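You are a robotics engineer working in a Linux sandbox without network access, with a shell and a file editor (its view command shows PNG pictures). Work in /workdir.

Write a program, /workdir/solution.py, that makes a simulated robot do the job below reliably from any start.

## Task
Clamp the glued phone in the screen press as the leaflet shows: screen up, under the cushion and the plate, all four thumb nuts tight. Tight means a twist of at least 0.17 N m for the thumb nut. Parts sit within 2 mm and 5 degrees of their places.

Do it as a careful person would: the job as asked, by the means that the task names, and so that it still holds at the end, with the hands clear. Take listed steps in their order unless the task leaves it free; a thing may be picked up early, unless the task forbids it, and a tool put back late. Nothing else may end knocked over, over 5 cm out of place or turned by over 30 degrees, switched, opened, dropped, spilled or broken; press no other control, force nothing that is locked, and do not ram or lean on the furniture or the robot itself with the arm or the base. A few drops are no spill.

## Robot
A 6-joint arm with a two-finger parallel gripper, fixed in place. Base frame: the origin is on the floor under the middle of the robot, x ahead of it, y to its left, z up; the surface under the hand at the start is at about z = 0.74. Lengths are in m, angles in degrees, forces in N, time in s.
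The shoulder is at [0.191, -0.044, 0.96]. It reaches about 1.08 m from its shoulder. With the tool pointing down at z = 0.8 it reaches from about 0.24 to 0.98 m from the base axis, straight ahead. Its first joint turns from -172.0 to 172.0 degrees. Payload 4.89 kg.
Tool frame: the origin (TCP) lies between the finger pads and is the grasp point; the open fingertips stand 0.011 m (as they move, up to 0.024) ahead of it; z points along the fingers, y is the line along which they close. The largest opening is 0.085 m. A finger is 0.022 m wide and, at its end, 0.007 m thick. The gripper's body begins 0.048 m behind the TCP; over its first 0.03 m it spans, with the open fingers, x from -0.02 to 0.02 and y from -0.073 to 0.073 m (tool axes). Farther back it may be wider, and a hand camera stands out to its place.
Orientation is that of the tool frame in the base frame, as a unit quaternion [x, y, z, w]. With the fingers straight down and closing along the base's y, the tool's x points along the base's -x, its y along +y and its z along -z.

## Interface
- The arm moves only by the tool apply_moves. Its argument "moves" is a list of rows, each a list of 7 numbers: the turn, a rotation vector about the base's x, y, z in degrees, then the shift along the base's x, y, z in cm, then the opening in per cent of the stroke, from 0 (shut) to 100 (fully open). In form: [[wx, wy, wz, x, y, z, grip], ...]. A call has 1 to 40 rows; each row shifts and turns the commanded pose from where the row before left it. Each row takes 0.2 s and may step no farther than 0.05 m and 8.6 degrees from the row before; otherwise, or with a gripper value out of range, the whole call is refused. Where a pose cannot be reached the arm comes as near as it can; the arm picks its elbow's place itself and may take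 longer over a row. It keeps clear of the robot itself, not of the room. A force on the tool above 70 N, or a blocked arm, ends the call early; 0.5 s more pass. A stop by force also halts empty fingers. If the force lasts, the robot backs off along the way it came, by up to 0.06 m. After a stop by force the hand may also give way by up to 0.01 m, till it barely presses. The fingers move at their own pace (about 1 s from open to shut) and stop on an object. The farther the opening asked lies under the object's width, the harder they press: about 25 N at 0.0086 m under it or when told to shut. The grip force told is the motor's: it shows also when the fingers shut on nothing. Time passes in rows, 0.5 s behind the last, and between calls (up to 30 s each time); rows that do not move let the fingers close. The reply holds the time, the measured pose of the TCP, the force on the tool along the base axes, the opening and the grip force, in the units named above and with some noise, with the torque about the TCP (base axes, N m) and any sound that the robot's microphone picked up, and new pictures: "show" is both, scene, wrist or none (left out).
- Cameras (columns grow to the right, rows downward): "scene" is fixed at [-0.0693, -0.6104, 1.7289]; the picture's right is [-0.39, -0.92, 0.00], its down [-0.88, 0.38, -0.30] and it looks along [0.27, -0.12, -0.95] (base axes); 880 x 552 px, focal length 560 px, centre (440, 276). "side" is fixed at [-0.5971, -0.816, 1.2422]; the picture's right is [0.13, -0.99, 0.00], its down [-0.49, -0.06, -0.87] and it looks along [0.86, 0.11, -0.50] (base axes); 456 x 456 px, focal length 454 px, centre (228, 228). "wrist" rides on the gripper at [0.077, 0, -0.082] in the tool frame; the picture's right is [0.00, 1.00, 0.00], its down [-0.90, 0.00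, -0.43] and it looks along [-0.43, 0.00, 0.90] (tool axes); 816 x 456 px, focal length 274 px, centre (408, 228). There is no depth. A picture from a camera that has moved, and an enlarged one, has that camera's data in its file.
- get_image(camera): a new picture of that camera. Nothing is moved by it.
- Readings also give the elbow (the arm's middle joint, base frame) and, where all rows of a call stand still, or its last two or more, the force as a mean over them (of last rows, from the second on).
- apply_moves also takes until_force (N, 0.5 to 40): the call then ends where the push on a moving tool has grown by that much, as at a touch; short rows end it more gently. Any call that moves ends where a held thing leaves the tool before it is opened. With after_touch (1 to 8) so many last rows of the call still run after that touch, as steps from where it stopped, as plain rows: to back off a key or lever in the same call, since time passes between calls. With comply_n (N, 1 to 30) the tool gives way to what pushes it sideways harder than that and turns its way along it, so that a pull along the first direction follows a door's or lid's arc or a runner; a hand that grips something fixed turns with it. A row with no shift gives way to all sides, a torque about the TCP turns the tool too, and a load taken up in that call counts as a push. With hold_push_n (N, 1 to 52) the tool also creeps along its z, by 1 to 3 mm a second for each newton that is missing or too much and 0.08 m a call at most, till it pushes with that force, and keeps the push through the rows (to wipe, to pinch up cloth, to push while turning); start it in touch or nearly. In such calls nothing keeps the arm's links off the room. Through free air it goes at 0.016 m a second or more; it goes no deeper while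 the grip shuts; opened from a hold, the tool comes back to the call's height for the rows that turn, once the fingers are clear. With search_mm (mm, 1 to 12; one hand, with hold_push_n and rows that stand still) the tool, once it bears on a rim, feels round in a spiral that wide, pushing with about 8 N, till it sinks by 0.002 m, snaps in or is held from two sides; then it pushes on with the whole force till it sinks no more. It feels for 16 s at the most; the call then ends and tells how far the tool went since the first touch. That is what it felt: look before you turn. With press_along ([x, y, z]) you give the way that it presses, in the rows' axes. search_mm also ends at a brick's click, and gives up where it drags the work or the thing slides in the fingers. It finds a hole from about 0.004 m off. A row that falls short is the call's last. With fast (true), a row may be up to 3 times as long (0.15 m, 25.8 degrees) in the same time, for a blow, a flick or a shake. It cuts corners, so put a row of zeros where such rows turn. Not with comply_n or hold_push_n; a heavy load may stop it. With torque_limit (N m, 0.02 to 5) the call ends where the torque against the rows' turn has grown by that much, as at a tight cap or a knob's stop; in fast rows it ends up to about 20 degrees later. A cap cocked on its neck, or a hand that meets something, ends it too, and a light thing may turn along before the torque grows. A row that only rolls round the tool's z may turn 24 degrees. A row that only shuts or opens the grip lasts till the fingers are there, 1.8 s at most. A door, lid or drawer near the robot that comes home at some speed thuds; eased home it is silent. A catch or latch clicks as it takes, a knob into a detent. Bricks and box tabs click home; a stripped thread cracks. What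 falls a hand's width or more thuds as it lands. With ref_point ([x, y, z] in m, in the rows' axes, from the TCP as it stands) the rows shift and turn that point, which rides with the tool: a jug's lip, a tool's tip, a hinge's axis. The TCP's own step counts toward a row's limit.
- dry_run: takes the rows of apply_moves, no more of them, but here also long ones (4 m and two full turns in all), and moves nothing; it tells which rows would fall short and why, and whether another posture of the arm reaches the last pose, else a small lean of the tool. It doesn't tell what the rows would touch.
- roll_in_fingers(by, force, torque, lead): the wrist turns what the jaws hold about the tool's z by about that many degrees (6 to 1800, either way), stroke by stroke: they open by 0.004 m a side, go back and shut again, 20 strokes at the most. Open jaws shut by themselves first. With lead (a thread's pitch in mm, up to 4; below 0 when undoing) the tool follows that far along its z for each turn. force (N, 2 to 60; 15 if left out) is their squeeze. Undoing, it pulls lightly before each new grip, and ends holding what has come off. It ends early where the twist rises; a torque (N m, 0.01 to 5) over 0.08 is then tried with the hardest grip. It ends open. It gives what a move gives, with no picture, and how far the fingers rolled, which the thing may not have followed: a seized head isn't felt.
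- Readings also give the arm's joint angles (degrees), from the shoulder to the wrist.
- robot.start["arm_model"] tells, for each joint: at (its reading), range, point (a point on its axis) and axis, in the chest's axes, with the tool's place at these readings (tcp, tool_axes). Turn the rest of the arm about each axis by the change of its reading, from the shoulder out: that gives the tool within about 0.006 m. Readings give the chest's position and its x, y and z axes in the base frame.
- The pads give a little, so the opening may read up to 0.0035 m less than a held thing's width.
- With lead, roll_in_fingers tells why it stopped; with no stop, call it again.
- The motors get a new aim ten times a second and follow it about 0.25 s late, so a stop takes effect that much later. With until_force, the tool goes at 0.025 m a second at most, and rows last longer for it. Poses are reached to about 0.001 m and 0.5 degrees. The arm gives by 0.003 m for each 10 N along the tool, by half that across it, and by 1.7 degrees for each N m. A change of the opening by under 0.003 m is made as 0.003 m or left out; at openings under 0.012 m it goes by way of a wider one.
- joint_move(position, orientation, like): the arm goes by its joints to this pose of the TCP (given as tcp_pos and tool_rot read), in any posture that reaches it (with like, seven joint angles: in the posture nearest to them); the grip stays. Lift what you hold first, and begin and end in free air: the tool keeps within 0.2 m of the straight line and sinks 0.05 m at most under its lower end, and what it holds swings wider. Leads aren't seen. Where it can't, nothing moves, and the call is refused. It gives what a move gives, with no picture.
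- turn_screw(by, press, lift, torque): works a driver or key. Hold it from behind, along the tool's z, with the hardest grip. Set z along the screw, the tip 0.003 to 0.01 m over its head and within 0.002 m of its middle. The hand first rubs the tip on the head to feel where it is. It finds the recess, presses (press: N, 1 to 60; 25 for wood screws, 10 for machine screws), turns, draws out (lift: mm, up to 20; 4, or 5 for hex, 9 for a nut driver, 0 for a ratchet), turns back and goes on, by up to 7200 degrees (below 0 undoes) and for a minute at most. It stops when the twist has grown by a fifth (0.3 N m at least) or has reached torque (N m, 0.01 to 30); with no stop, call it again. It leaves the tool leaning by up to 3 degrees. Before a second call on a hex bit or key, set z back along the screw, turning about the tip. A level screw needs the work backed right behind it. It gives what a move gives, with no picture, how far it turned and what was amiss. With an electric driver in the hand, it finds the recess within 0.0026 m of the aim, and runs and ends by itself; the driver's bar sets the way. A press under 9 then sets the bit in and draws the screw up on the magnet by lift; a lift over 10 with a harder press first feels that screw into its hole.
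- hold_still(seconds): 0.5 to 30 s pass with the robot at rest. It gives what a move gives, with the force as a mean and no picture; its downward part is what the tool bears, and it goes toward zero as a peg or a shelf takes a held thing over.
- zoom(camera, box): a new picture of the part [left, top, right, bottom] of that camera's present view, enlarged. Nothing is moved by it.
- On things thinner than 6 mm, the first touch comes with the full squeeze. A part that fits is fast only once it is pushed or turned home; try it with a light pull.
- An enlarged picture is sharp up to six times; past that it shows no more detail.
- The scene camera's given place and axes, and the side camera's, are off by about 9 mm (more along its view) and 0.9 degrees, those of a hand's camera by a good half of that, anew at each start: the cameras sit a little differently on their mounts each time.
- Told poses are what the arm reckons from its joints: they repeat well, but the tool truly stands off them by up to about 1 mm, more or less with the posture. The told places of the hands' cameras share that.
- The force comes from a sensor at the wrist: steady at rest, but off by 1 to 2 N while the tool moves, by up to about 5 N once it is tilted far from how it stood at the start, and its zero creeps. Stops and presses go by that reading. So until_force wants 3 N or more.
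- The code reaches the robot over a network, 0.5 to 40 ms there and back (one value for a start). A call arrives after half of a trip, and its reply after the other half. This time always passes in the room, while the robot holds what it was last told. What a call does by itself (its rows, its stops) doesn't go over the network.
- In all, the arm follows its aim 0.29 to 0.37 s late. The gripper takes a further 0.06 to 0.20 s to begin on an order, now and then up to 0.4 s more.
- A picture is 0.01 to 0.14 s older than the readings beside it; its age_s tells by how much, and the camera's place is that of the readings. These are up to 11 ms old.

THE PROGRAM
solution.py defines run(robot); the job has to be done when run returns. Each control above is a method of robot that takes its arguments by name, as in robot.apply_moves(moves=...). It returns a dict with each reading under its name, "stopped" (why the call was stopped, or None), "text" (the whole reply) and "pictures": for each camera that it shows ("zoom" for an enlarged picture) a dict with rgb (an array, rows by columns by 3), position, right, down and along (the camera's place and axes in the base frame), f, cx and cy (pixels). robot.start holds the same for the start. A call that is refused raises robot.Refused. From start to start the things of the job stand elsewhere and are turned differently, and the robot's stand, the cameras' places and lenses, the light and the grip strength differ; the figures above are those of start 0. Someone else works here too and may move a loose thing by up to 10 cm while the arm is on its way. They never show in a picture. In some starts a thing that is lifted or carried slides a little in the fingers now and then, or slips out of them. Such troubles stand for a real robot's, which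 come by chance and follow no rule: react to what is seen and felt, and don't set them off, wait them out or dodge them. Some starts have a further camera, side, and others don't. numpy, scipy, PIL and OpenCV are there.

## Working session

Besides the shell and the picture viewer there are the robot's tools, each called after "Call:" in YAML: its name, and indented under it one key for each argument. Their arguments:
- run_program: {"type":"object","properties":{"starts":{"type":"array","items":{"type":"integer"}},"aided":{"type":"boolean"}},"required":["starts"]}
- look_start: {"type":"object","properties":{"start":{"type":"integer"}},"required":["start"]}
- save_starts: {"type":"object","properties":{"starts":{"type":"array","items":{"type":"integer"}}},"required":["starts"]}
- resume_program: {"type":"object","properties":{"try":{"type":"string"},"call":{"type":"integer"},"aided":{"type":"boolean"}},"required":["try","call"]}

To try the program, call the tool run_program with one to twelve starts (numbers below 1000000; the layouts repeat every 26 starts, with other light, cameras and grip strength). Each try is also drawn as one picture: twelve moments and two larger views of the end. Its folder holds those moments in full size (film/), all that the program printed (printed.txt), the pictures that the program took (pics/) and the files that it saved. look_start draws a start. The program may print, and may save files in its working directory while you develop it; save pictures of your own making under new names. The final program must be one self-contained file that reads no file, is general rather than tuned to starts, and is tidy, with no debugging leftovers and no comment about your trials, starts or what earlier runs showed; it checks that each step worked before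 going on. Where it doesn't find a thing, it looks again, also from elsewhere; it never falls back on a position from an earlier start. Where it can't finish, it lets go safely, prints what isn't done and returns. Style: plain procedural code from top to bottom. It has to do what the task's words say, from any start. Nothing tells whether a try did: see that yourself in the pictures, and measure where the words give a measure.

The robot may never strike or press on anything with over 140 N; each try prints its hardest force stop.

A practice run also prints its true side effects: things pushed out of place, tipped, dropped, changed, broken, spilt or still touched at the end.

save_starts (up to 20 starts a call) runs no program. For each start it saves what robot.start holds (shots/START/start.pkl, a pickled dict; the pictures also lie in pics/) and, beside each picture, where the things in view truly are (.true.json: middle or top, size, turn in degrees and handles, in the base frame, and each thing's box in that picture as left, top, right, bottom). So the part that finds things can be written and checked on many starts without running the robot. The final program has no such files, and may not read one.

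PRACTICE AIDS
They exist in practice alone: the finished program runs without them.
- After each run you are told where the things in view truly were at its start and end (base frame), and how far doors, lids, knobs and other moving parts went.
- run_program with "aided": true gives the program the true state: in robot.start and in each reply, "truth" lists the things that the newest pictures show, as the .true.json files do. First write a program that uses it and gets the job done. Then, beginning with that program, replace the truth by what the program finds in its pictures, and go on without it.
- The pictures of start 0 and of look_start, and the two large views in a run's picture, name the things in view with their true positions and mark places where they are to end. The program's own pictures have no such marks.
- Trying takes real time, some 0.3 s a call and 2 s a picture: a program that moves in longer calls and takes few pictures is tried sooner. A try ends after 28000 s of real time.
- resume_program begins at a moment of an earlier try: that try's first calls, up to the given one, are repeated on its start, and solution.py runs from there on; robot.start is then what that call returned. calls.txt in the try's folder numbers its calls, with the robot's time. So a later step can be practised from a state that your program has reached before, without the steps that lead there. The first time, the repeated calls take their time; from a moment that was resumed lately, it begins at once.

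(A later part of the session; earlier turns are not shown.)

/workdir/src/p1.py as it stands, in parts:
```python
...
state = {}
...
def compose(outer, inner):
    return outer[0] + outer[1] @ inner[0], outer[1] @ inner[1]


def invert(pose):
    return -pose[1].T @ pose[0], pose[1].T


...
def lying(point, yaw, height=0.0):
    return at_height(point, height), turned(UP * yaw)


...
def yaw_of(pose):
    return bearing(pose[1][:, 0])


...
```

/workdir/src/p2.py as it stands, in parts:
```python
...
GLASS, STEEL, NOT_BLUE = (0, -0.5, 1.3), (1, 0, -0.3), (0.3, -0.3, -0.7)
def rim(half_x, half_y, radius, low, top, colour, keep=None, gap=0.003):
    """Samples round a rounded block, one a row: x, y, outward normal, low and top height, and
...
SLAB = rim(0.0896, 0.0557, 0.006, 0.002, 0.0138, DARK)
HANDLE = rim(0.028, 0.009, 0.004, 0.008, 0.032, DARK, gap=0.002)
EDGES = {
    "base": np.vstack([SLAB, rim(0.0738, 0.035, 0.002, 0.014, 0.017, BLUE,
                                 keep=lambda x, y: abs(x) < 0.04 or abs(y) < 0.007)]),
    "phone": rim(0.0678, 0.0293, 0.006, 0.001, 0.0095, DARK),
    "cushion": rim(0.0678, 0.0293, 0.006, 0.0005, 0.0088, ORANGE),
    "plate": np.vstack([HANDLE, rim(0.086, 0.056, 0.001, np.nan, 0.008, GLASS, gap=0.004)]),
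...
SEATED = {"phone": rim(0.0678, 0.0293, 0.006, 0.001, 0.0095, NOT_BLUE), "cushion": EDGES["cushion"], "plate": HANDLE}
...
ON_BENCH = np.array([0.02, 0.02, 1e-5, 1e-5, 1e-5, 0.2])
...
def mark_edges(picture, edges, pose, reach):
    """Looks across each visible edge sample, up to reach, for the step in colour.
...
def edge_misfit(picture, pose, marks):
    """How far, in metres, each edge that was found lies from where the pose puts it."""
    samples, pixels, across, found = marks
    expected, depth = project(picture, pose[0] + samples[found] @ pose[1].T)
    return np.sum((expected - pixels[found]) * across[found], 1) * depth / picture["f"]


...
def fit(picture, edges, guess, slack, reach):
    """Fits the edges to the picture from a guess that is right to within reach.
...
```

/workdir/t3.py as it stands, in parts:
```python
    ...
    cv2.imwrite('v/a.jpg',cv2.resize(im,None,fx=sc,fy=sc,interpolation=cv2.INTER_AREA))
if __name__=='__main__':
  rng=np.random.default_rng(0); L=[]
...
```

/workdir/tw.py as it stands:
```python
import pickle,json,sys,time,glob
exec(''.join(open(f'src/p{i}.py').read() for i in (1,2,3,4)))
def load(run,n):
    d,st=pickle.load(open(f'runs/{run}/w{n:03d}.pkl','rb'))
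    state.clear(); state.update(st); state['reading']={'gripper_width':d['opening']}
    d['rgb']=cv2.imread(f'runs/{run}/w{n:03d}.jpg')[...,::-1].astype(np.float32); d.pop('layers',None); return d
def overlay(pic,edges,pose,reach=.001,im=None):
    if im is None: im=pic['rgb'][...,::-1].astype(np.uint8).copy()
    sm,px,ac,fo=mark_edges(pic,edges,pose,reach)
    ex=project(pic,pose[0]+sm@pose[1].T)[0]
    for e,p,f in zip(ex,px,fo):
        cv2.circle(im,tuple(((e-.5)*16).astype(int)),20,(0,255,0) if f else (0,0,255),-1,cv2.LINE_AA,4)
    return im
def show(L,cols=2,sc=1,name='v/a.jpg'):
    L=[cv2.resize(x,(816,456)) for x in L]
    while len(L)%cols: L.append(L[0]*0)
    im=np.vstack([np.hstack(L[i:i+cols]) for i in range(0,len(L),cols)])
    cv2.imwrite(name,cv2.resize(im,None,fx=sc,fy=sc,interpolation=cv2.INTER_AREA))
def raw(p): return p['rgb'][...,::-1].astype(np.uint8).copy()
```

View /workdir/v/a.jpg

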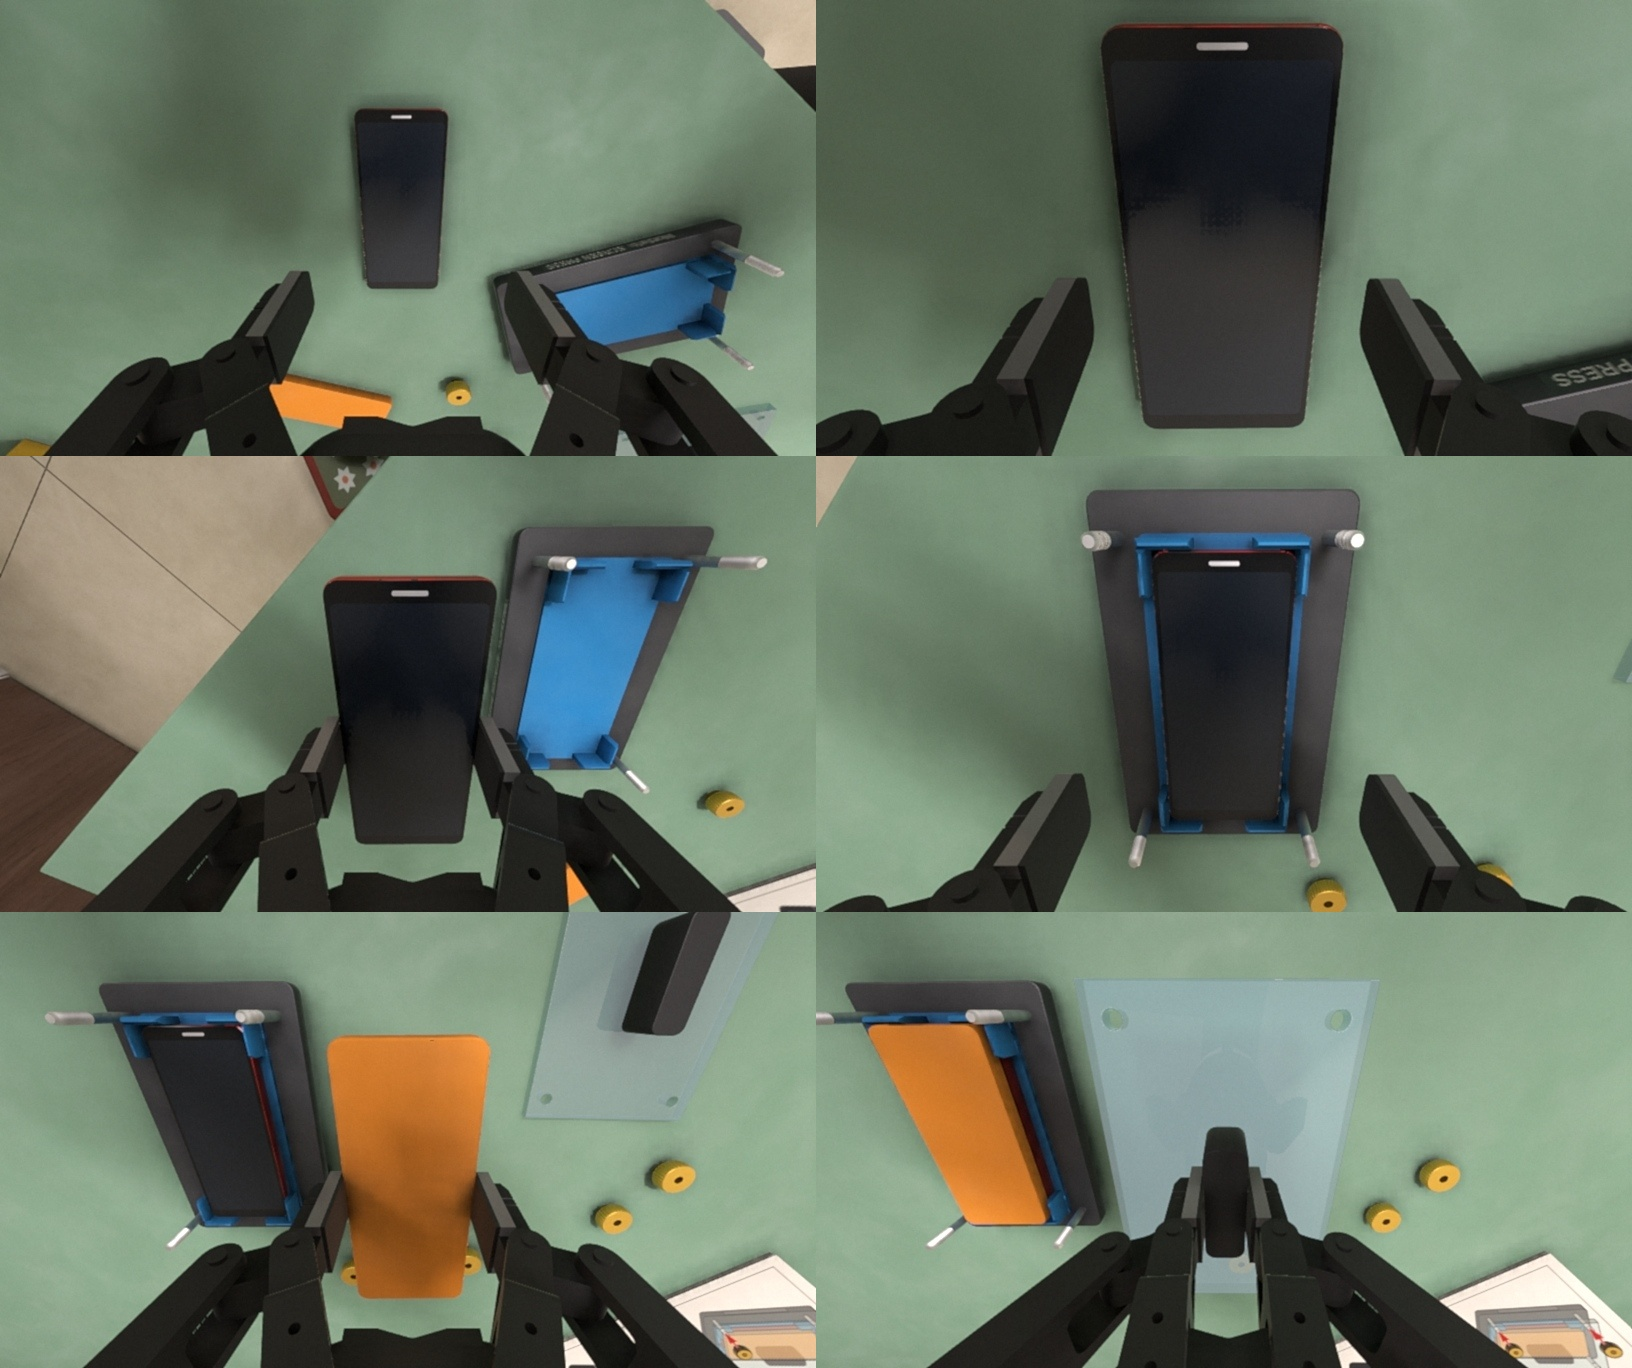

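View /workdir/v/b.jpg

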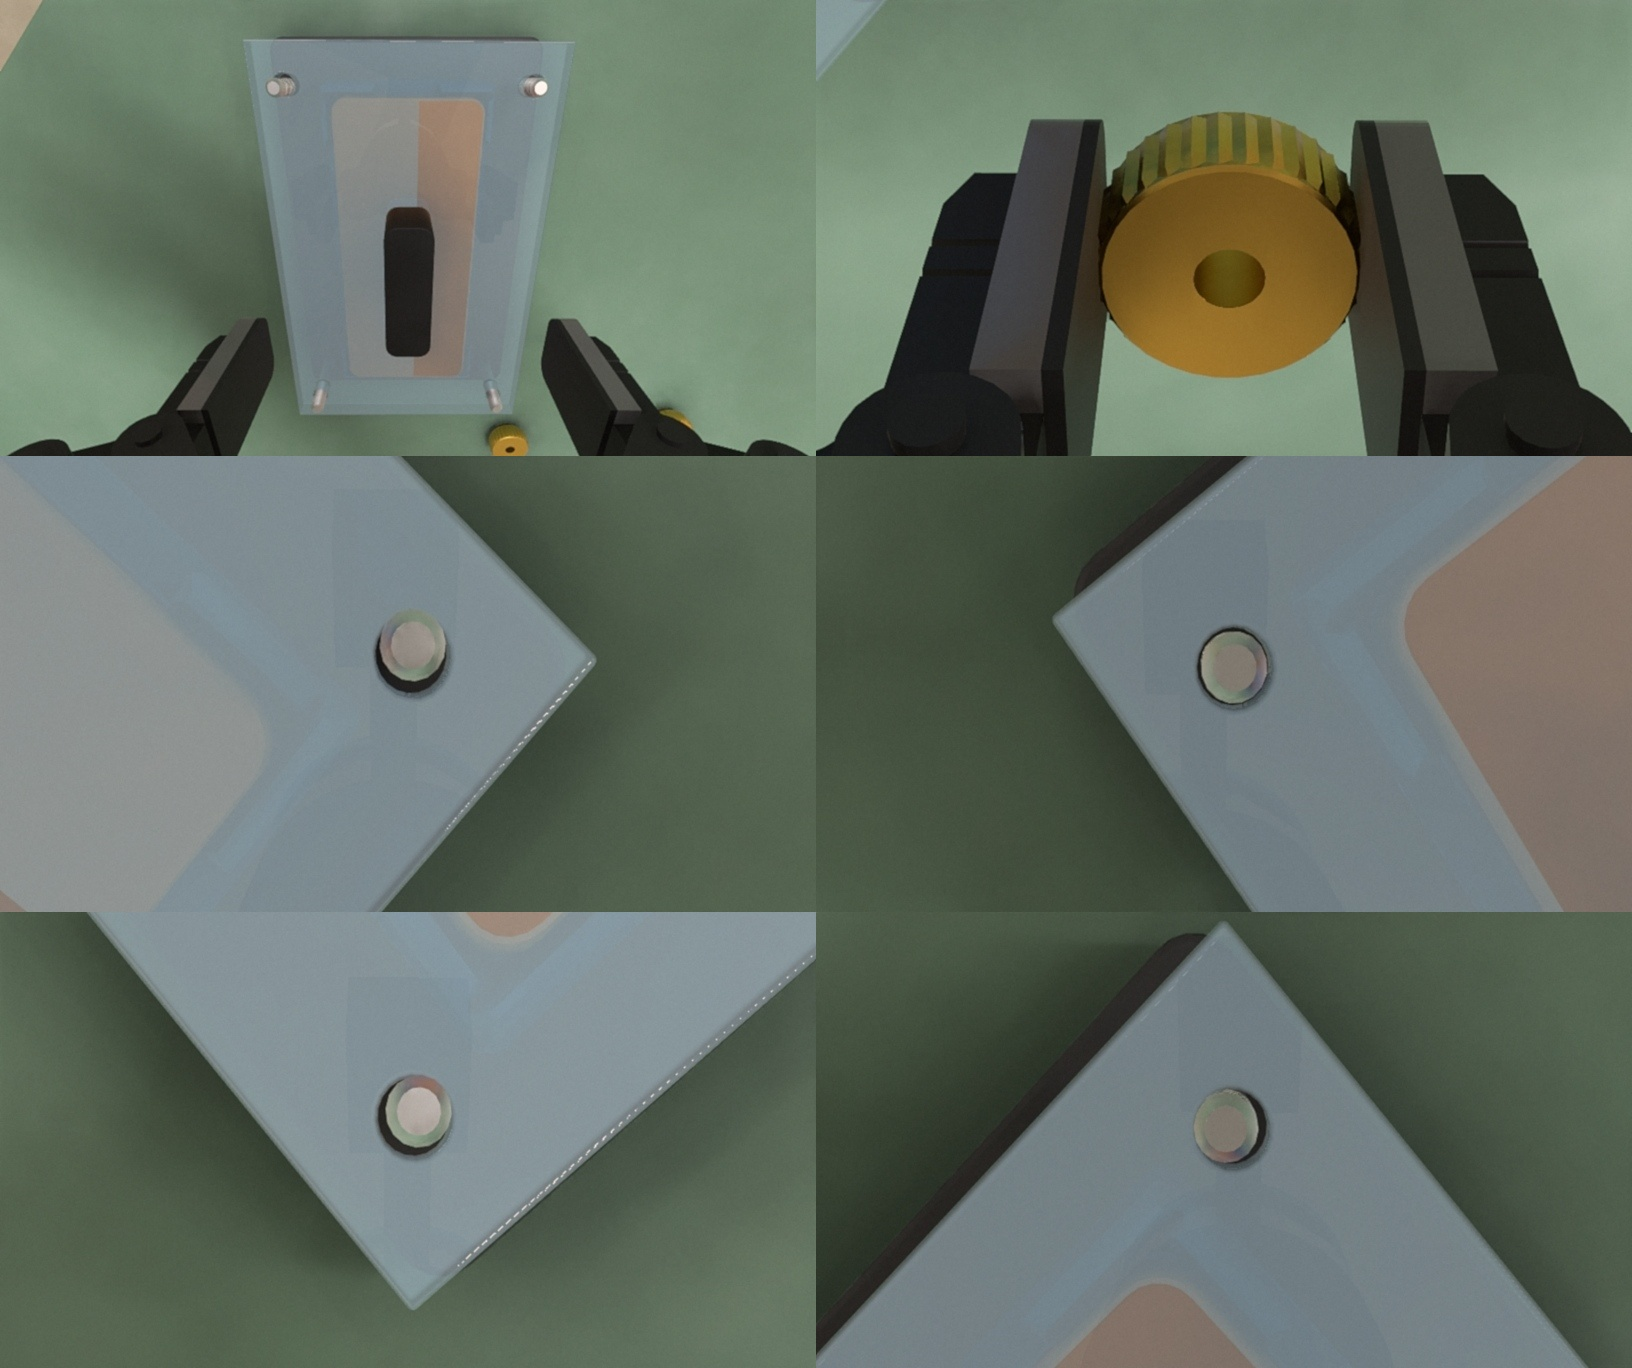

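```bash
cd /workdir && sed -n 220,420p runs/008_start6/log.txt | grep -v "send 14\|  go " | cut -c1-190
```

```text
  325.3      sightings pic32 nut [0.6534, -0.4372, 0.7404] 0.14 -> [[0.9883 (0.5909,-0.5237,0.7404 y0.0 t0.0)] [0.8124 (0.6529,-0.4377,0.7404 y0.0 t0.0)]]
  325.3      fit w32 e72 s1e-05 share 0.71 d [-0.   1.5  0. ] [-0.  -0.   0.5] (0.6529,-0.4362,0.7404 y0.5 t0.0)
  325.3    <- (0.6529,-0.4362,0.7404 y0.5 t0.0)
  325.3    pick nut (0.6529,-0.4362,0.7404 y0.0 t0.0) [[0 0 0] [15 0 0] [30 0 0] [45 0 0] [60 0 0] [75 0 0]]
  330.7      fit w33 e72 s1e-05 share 1.00 d [ 0.3 -0.4 -0. ] [0.  0.  0.5] (0.6532,-0.4366,0.7404 y0.5 t0.0)
  335.0      send 12 {'until_force': 4.0} (0.6534,-0.4363,0.7678 y-30.0 t0.3) F [0.1, -0.5, 0.4] w 0.0388 
  338.3    start_nut 1
  347.9      fit w34 e72 s0.002 share 0.98 d [ 0.3 -0.4 -2.9] [ 0.  -0.9  0. ] (0.5051,-0.4203,0.8148 y-78.6 t1.1)
  347.9      held (0.0003,0.0004,0.0302 y-0.0 t0.9) w 0.024
  347.9      fit w35 e20 s1e-05 share 1.00 d [-0.5 -0.7  0. ] [0.  0.  1.2] (0.5172,-0.4910,0.7404 y1.2 t0.0)
  347.9      lower_onto (0.5172,-0.4910,0.7899 y-78.5 t0.0) 0.053
  351.7        send 7 {'until_force': 4.0} (0.5175,-0.4909,0.8276 y-78.6 t1.0) F [-0.1, 0.1, 0.0] w 0.024 
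  355.1        send 12 {'until_force': 4.0} (0.5181,-0.4914,0.8213 y-78.6 t1.5) F [0.6, -0.4, 0.7] w 0.024 stopped in row 8: the force on the tool changed by as much as was aske
  355.1      <- True
  363.8      send 40 {'hold_push_n': 4} (0.5183,-0.4911,0.8203 y-38.4 t1.1) F [1.3, 0.1, 3.4] w 0.024 
  366.1      send 9 {'until_force': 3.0} (0.5183,-0.4911,0.8204 y-38.5 t1.2) F [0.0, -0.1, 0.3] w 0.024 stopped in row 9: the force on the tool changed by as much as was aske
  368.4    run_down 1
  430.2  put_nut_on 2
  430.2    look_at_press
  433.4      fit w36 e172 s1e-05 share 0.62 d [ 0.1  0.  -0. ] [-0.  0.  0.] (0.4344,-0.4737,0.7404 y137.4 t0.0)
  433.4    <- pic36
  433.4    ready_press
  433.4    find nut
  435.4      sightings pic37 nut [0.593, -0.5222, 0.74] 0.14 -> [[0.983 (0.5925,-0.5247,0.7404 y0.0 t0.0)] [0.8176 (0.6605,-0.3767,0.7404 y0.0 t0.0)] [0.4455 (0.4805,-0.4667,0.7404 y0.0 t0.0
  435.4      fit w37 e72 s1e-05 share 0.69 d [-0.3  0.9  0. ] [-0.  -0.   0.1] (0.5922,-0.5238,0.7404 y0.1 t0.0)
  435.4      fit w37 e72 s0.02 share 0.73 d [ 1.1 -0.3  0.2] [-1.5 -5.3  0.9] (0.5933,-0.5241,0.7405 y1.1 t5.5)
  435.4    <- (0.5922,-0.5238,0.7404 y0.1 t0.0)
  435.4    pick nut (0.5922,-0.5238,0.7404 y0.0 t0.0) [[0 0 0] [15 0 0] [30 0 0] [45 0 0] [60 0 0] [75 0 0]]
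  442.1      fit w38 e72 s1e-05 share 1.00 d [ 0.2 -0.5 -0. ] [0.  0.  1.5] (0.5924,-0.5243,0.7404 y1.5 t0.0)
  450.2      send 12 {'until_force': 4.0} (0.5927,-0.5241,0.7688 y-29.8 t0.1) F [0.5, -0.6, 0.6] w 0.0388 
  453.3    start_nut 2
  462.8      fit w39 e72 s0.002 share 0.88 d [-0.1 -0.4 -2.6] [ 0.1 -0.9  0. ] (0.4023,-0.3208,0.8137 y-83.1 t0.9)
  462.8      held (-0.0001,0.0004,0.0311 y-0.0 t0.9) w 0.0244
  462.8      fit w40 e20 s1e-05 share 0.75 d [-0.2 -1.9 -0. ] [0. 0. 1.] (0.4107,-0.3941,0.7404 y1.0 t0.0)
  462.8      lower_onto (0.4107,-0.3941,0.7899 y-82.9 t0.0) 0.053
  466.4        send 6 {'until_force': 4.0} (0.4111,-0.3943,0.8290 y-82.5 t0.9) F [0.0, -0.3, 0.5] w 0.0244 
  474.1        send 12 {'until_force': 4.0} (0.4112,-0.3946,0.8201 y-82.9 t1.2) F [0.2, -0.3, 0.7] w 0.0244 stopped in row 10: the force on the tool changed by as much as was ask
  474.1      <- True
  482.7      send 40 {'hold_push_n': 4} (0.4114,-0.3948,0.8191 y-43.1 t1.0) F [-0.1, -3.6, 3.3] w 0.0244 
  484.4      send 9 {'until_force': 3.0} (0.4114,-0.3948,0.8191 y-43.1 t1.0) F [0.2, -0.9, 0.9] w 0.0244 stopped in row 6: the force on the tool changed by as much as was aske
  486.9    run_down 2
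  550.5  put_nut_on 3
  550.5    look_at_press
  553.0      fit w41 e172 s1e-05 share 0.58 d [-0.3 -0.1 -0. ] [-0.   0.   0.2] (0.4346,-0.4739,0.7404 y137.6 t0.0)
  553.0    <- pic41
  553.0    ready_press
  553.0    find nut
  553.0      sightings pic nut [0.5355, -0.4357, 0.74] 0.5 -> [[0.9484 (0.6620,-0.3692,0.7404 y0.0 t0.0)] [0.5182 (0.9440,-0.8072,0.7404 y0.0 t0.0)]]
  555.8      sightings pic42 nut [0.662, -0.3692, 0.7404] 0.14 -> [[0.999 (0.6575,-0.3697,0.7404 y0.0 t0.0)]]
  555.8      fit w42 e72 s1e-05 share 0.70 d [ 0.5 -0.   0. ] [-0.  -0.  -2.7] (0.6580,-0.3697,0.7404 y-2.7 t0.0)
  555.8    <- (0.6580,-0.3697,0.7404 y-2.7 t0.0)
  555.8    pick nut (0.6580,-0.3697,0.7404 y0.0 t0.0) [[0 0 0] [15 0 0] [30 0 0] [45 0 0] [60 0 0] [75 0 0]]
  562.4      fit w43 e72 s1e-05 share 0.98 d [ 0.6 -0.6  0. ] [0.  0.  0.4] (0.6585,-0.3703,0.7404 y0.4 t0.0)
  570.5      send 12 {'until_force': 4.0} (0.6586,-0.3709,0.7674 y-29.8 t0.2) F [0.2, -0.7, 0.7] w 0.0384 
  573.6    start_nut 3
  583.2      fit w44 e72 s0.002 share 1.00 d [-0.4 -0.5 -1.4] [ 0.1 -0.  -0. ] (0.4513,-0.4864,0.8174 y-85.8 t0.3)
  583.2      held (-0.0008,0.0005,0.0285 y0.0 t0.1) w 0.0244
  583.2      fit w45 e20 s1e-05 share 1.00 d [-0.  -0.9  0. ] [ 0.  -0.   4.2] (0.4582,-0.5562,0.7404 y4.2 t0.0)
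  583.2      lower_onto (0.4582,-0.5562,0.7899 y-85.7 t0.0) 0.053
  587.0        send 7 {'until_force': 4.0} (0.4585,-0.5574,0.8258 y-85.7 t0.6) F [-0.1, -0.1, 0.6] w 0.0244 
  594.3        send 11 {'until_force': 4.0} (0.4586,-0.5570,0.8200 y-85.9 t0.4) F [0.7, -0.2, 0.6] w 0.0244 stopped in row 9: the force on the tool changed by as much as was aske
  600.4        send 4 {'hold_push_n': 8, 'search_mm': 4} (0.4589,-0.5565,0.8166 y-86.2 t0.4) F [1.4, -0.6, 1.2] w 0.0244 stopped in row 4: it sank and bears again, or is held from two sides;
  600.4      <- True
  609.1      send 40 {'hold_push_n': 4} (0.4591,-0.5565,0.8154 y-46.2 t0.3) F [0.6, -0.5, 3.8] w 0.0244 
  611.4      send 9 {'until_force': 3.0} (0.4591,-0.5565,0.8154 y-46.3 t0.3) F [0.3, -0.2, 0.2] w 0.0244 stopped in row 9: the force on the tool changed by as much as was aske
  613.9    run_down 3
  679.3  tighten 0 0.07
  679.3    reach_nut 0
  685.4      fit w46 e72 s0.0003 share 0.86 d [ 0.8 -1.1 -0. ] [ 0.  0. -0.] (0.3521,-0.4587,0.7845 y-0.0 t0.0)
  692.5      send 7 {'until_force': 4.0} (0.3519,-0.4589,0.8128 y108.2 t0.2) F [0.3, -0.5, 0.7] w 0.0392 
  692.5    <- True
  719.9  <- 275
  719.9  tighten 1 0.07
  719.9    reach_nut 1
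  723.8      fit w47 e72 s0.0003 share 0.96 d [ 0.  -0.1  0. ] [ 0.  0. -0.] (0.5179,-0.4901,0.7846 y-0.0 t0.0)
  730.9      send 7 {'until_force': 4.0} (0.5188,-0.4904,0.8126 y121.6 t0.1) F [0.0, -0.6, 0.7] w 0.0372 
  730.9    <- True
  756.9  <- 151
  756.9  tighten 2 0.07
  756.9    reach_nut 2
  759.8      fit w48 e72 s0.0003 share 0.94 d [-0.1 -0.6 -0. ] [0. 0. 0.] (0.4109,-0.3930,0.7845 y0.0 t0.0)
  766.9      send 7 {'until_force': 4.0} (0.4111,-0.3923,0.8127 y123.1 t0.3) F [0.4, -0.1, 0.7] w 0.038 
  766.9    <- True
  792.9  <- 181
  792.9  tighten 3 0.07
  792.9    reach_nut 3
  795.8      fit w49 e72 s0.0003 share 0.94 d [ 0.5 -0.  -0. ] [ 0.  0. -0.] (0.4587,-0.5553,0.7845 y-0.0 t0.0)
  803.0      send 7 {'until_force': 4.0} (0.4589,-0.5546,0.8119 y114.4 t0.4) F [0.2, -0.6, 0.9] w 0.038 
  803.0    <- True
  830.5  <- 249
  830.5  tighten 0 0.25
  830.5    reach_nut 0
  833.5      fit w50 e72 s0.0003 share 0.90 d [ 0.7 -0.8 -0. ] [0. 0. 0.] (0.3520,-0.4584,0.7842 y0.0 t0.0)
  840.7      send 7 {'until_force': 4.0} (0.3522,-0.4586,0.8123 y108.4 t0.1) F [-0.1, -0.5, 0.9] w 0.0376 
  840.7    <- True
  856.8  <- 44
  856.8  tighten 1 0.25
  856.8    reach_nut 1
  859.7      fit w51 e72 s0.0003 share 0.96 d [-0.2  0.  -0. ] [ 0.  0. -0.] (0.5177,-0.4901,0.7842 y-0.0 t0.0)
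  866.8      send 7 {'until_force': 4.0} (0.5178,-0.4905,0.8124 y132.9 t0.4) F [0.1, -0.6, 0.6] w 0.0376 
  866.8    <- True
  882.7  <- 87
  882.7  tighten 2 0.25
  882.7    reach_nut 2
  887.2      fit w52 e72 s0.0003 share 0.94 d [ 0.2 -0.6 -0. ] [ 0.  0. -0.] (0.4112,-0.3930,0.7842 y-0.0 t0.0)
  890.5      send 7 {'until_force': 4.0} (0.4112,-0.3934,0.8118 y117.3 t0.3) F [0.2, -0.3, 0.6] w 0.0376 
  890.5    <- True
  906.3  <- 46
  906.3  tighten 3 0.25
  906.3    reach_nut 3
  909.2      fit w53 e72 s0.0003 share 0.98 d [ 0.4  0.4 -0. ] [0. 0. 0.] (0.4586,-0.5549,0.7842 y0.0 t0.0)
  913.8      send 7 {'until_force': 4.0} (0.4586,-0.5550,0.8115 y114.7 t0.4) F [0.7, 0.1, 0.6] w 0.0376 
  913.8    <- True
  926.5  <- 1
  926.5  tighten 0 0.25
  926.5    reach_nut 0
  929.4      fit w54 e72 s0.0003 share 0.96 d [ 0.9 -0.4  0. ] [0. 0. 0.] (0.3522,-0.4580,0.7842 y0.0 t0.0)
  936.5      send 7 {'until_force': 4.0} (0.3520,-0.4583,0.8116 y108.2 t0.1) F [0.5, -0.3, 0.7] w 0.0372 
  936.5    <- True
  949.8  <- 0
  949.8  tighten 1 0.25
  949.8    reach_nut 1
  952.7      fit w55 e72 s0.0003 share 0.98 d [-0.2  0.4 -0. ] [ 0.  0. -0.] (0.5177,-0.4897,0.7842 y-0.0 t0.0)
  959.8      send 7 {'until_force': 4.0} (0.5179,-0.4896,0.8122 y121.6 t0.3) F [-0.3, 0.1, 0.8] w 0.0376 
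  959.8    <- True
  972.3  <- 8
```

```bash
cd /workdir && cat > t7.py <<'EOF'
exec(open('/workdir/tw.py').read())
R='008_start6'
def sides(pic,E,pose,tag,reach=.0015,slack=ON_BENCH):
    pose,sh=fit(pic,E,pose,slack,.004)
    m=mark_edges(pic,E,pose,reach); r=edge_misfit(pic,pose,m)*1e3; s=m[0][m[3]]
    t=compose(invert(pic['tool']),pose); sx=np.sign(t[1][0,0])
    hx,hy=np.abs(E[:,0]).max(),np.abs(E[:,1]).max()
    out=[]
    for name,sel in (('near',s[:,0]*sx>hx-1e-5),('far',s[:,0]*sx<-hx+1e-5),('+y',s[:,1]>hy-1e-5),('-y',s[:,1]<-hy+1e-5)):
        out.append(f"{name} n{sel.sum()} {np.median(r[sel]):+.2f}±{np.std(r[sel]):.2f} z{np.mean(s[sel,2])*1e3:.0f}" if sel.any() else name+' -')
    print(tag,f'share {sh:.2f}',np.round(pose[0],4),round(yaw_of(pose),2),' | '.join(out)); return pose
if __name__=='__main__':
    for n in (6,7): p=load(R,n); sides(p,EDGES['phone'],lying((.4486,-.6724),29.3),f'phone {n}')
    p=load(R,9); sides(p,SEATED['phone'],lying((.4358,-.4746),137.2,.0168),'seated phone'); sides(p,SLAB,lying((.4358,-.4746),137.2),'slab 9')
    p=load(R,8); sides(p,EDGES['phone'],compose(p['tool'],state['held'][1]),'held phone'); 
    for n in (10,11): p=load(R,n); sides(p,EDGES['cushion'],lying((.6842,-.6337),99.9),f'cush {n}')
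    p=load(R,12); sides(p,EDGES['cushion'],compose(p['tool'],state['held'][1]),'held cush'); 
    p=load(R,13); sides(p,EDGES['cushion'],lying((.4358,-.4746),137.2,.0268),'seated cush');sides(p,SLAB,lying((.4358,-.4746),137.2),'slab 13')
    G=rim(0.086, 0.056, 0.001, np.nan, 0.008, GLASS, gap=0.004)
    for n in (14,15):
        p=load(R,n)
        for E in (HANDLE,G): sides(p,E,lying((.5461,-.2202),135.3),f'plate {n}')
    p=load(R,16)
    for E in (HANDLE,G): sides(p,E,compose(p['tool'],state['held'][1]),'held plate')
    for n in (17,18,21,27):
        p=load(R,n)
        for E in (HANDLE,G): sides(p,E,lying((.4358,-.4746),137.2,.0358),f'seated plate {n}')
        sides(p,EDGES['cushion'],lying((.4358,-.4746),137.2,.0268),f'cush under plate {n}')
EOF
python3 t7.py
```

```text
phone 6 share 0.72 [ 0.4486 -0.6723  0.7404] 29.22 near n16 +0.13±0.07 z1 | far n16 +0.35±0.03 z10 | +y n41 +0.10±0.09 z10 | -y n39 +0.76±0.25 z10
phone 7 share 0.65 [ 0.4485 -0.6724  0.7404] 29.33 near n16 -0.01±0.02 z1 | far n16 -0.04±0.03 z10 | +y n41 +0.04±0.03 z10 | -y n41 +0.92±0.69 z10
seated phone share 0.60 [ 0.4353 -0.4748  0.7572] 136.48 near n16 -0.04±0.48 z1 | far n13 -0.44±0.53 z9 | +y n41 +0.65±0.45 z10 | -y n41 +0.13±0.29 z10
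slab 9 share 0.96 [ 0.4353 -0.4746  0.7404] 137.16 near n33 -0.08±0.06 z14 | far n33 -0.13±0.27 z14 | +y n55 +0.22±0.08 z14 | -y n55 +0.22±0.13 z14
held phone share 0.96 [ 0.3538 -0.5623  0.8244] 136.98 near n16 +0.02±0.03 z1 | far - | +y n38 -0.14±0.15 z10 | -y n37 -0.30±0.25 z10
cush 10 share 1.00 [ 0.6842 -0.6337  0.7404] 99.89 near n16 -0.07±0.06 z0 | far n16 -0.06±0.05 z9 | +y n41 -0.15±0.06 z9 | -y n41 -0.18±0.08 z9
cush 11 share 1.00 [ 0.684  -0.6336  0.7404] 99.88 near n16 +0.01±0.03 z0 | far n16 +0.04±0.02 z9 | +y n41 +0.02±0.06 z9 | -y n41 +0.01±0.06 z9
held cush share 0.58 [ 0.5171 -0.3872  0.824 ] 137.14 near n16 +0.01±0.07 z0 | far - | +y n1 -1.34±0.00 z9 | -y n35 -0.01±0.23 z9
seated cush share 0.98 [ 0.4349 -0.4745  0.7672] 136.86 near n16 +0.03±0.16 z0 | far n16 -0.16±0.24 z9 | +y n41 -0.06±0.14 z9 | -y n41 -0.06±0.17 z9
slab 13 share 0.96 [ 0.4353 -0.4748  0.7404] 137.19 near n33 -0.11±0.05 z14 | far n33 -0.26±0.22 z14 | +y n55 +0.22±0.07 z14 | -y n55 +0.23±0.13 z14
plate 14 share 0.80 [ 0.5462 -0.2207  0.7404] 135.47 near n5 -0.04±0.04 z8 | far n5 +0.85±0.05 z32 | +y n24 +0.28±0.06 z32 | -y n24 +0.31±0.05 z8
plate 14 share 0.85 [ 0.5461 -0.2202  0.7404] 135.34 near n27 +0.11±0.12 z8 | far n27 +0.16±0.05 z8 | +y n42 +0.15±0.21 z8 | -y n42 +0.56±0.35 z8
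plate 15 share 0.80 [ 0.546  -0.2205  0.7404] 135.48 near n5 -0.05±0.05 z8 | far n5 +0.70±0.03 z32 | +y n24 +0.20±0.05 z32 | -y n24 +0.19±0.05 z32
plate 15 share 0.65 [ 0.5464 -0.2203  0.7404] 135.27 near n27 +0.03±0.06 z8 | far n18 +0.47±0.04 z8 | +y n28 +0.04±0.06 z8 | -y n27 +1.03±0.20 z8
held plate share 0.65 [ 0.5444 -0.357   0.8092] 137.05 near n5 -0.10±0.06 z8 | far n5 +0.95±0.04 z32 | +y n24 +0.01±0.44 z32 | -y n10 +0.30±0.58 z32
held plate share 0.67 [ 0.5443 -0.3578  0.8092] 136.58 near n27 +0.01±0.15 z8 | far - | +y n21 +1.15±0.17 z8 | -y n25 +0.02±0.10 z8
seated plate 17 share 0.81 [ 0.4354 -0.4745  0.7762] 136.79 near n5 -0.03±0.03 z8 | far n5 +0.66±0.01 z32 | +y n24 +0.18±0.05 z32 | -y n24 +0.17±0.04 z32
seated plate 17 share 0.85 [ 0.4349 -0.4746  0.7762] 137.01 near n27 +0.01±0.13 z8 | far n27 +0.04±0.07 z8 | +y n42 +0.48±0.26 z8 | -y n42 +0.16±0.09 z8
cush under plate 17 share 0.61 [ 0.4351 -0.4752  0.7672] 136.77 near n16 +0.33±0.37 z0 | far n13 +0.38±0.14 z9 | +y n15 +0.43±0.19 z9 | -y n41 +0.06±0.11 z9
seated plate 18 share 0.81 [ 0.4354 -0.4744  0.7762] 136.82 near n5 -0.02±0.02 z8 | far n5 +0.64±0.02 z32 | +y n24 +0.17±0.05 z32 | -y n24 +0.17±0.04 z32
seated plate 18 share 0.85 [ 0.4349 -0.4745  0.7762] 136.99 near n27 +0.01±0.14 z8 | far n27 +0.05±0.08 z8 | +y n42 +0.47±0.23 z8 | -y n42 +0.21±0.11 z8
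cush under plate 18 share 0.55 [ 0.4349 -0.4749  0.7672] 136.87 near n16 +0.16±0.50 z0 | far n10 +0.16±0.09 z9 | +y n15 +0.65±0.14 z9 | -y n41 +0.03±0.11 z9
seated plate 21 share 0.81 [ 0.4355 -0.4742  0.7762] 136.79 near n5 -0.00±0.03 z8 | far n5 +0.63±0.02 z32 | +y n24 +0.19±0.05 z32 | -y n24 +0.18±0.04 z32
seated plate 21 share 0.93 [ 0.4352 -0.4742  0.7762] 136.85 near n27 +0.00±0.11 z8 | far n27 +0.04±0.09 z8 | +y n42 +0.30±0.15 z8 | -y n42 +0.34±0.10 z8
cush under plate 21 share 0.57 [ 0.435  -0.4747  0.7672] 136.82 near n15 +0.09±0.50 z1 | far n11 +0.07±0.18 z9 | +y n15 +0.65±0.19 z9 | -y n41 +0.04±0.07 z9
seated plate 27 share 0.86 [ 0.4349 -0.4745  0.7762] 136.83 near n5 +0.03±0.02 z8 | far n5 +0.47±0.02 z32 | +y n24 +0.11±0.04 z32 | -y n24 +0.10±0.06 z32
seated plate 27 share 0.80 [ 0.435  -0.4745  0.7762] 136.85 near n27 +0.01±0.06 z8 | far n23 +0.35±0.44 z8 | +y n38 +0.25±0.09 z8 | -y n42 +0.40±0.18 z8
cush under plate 27 share 0.56 [ 0.4345 -0.474   0.7672] 137.08 near n16 +0.05±0.09 z0 | far n16 +0.88±0.07 z9 | +y n41 +0.22±0.18 z9 | -y n41 +0.62±0.24 z9
```

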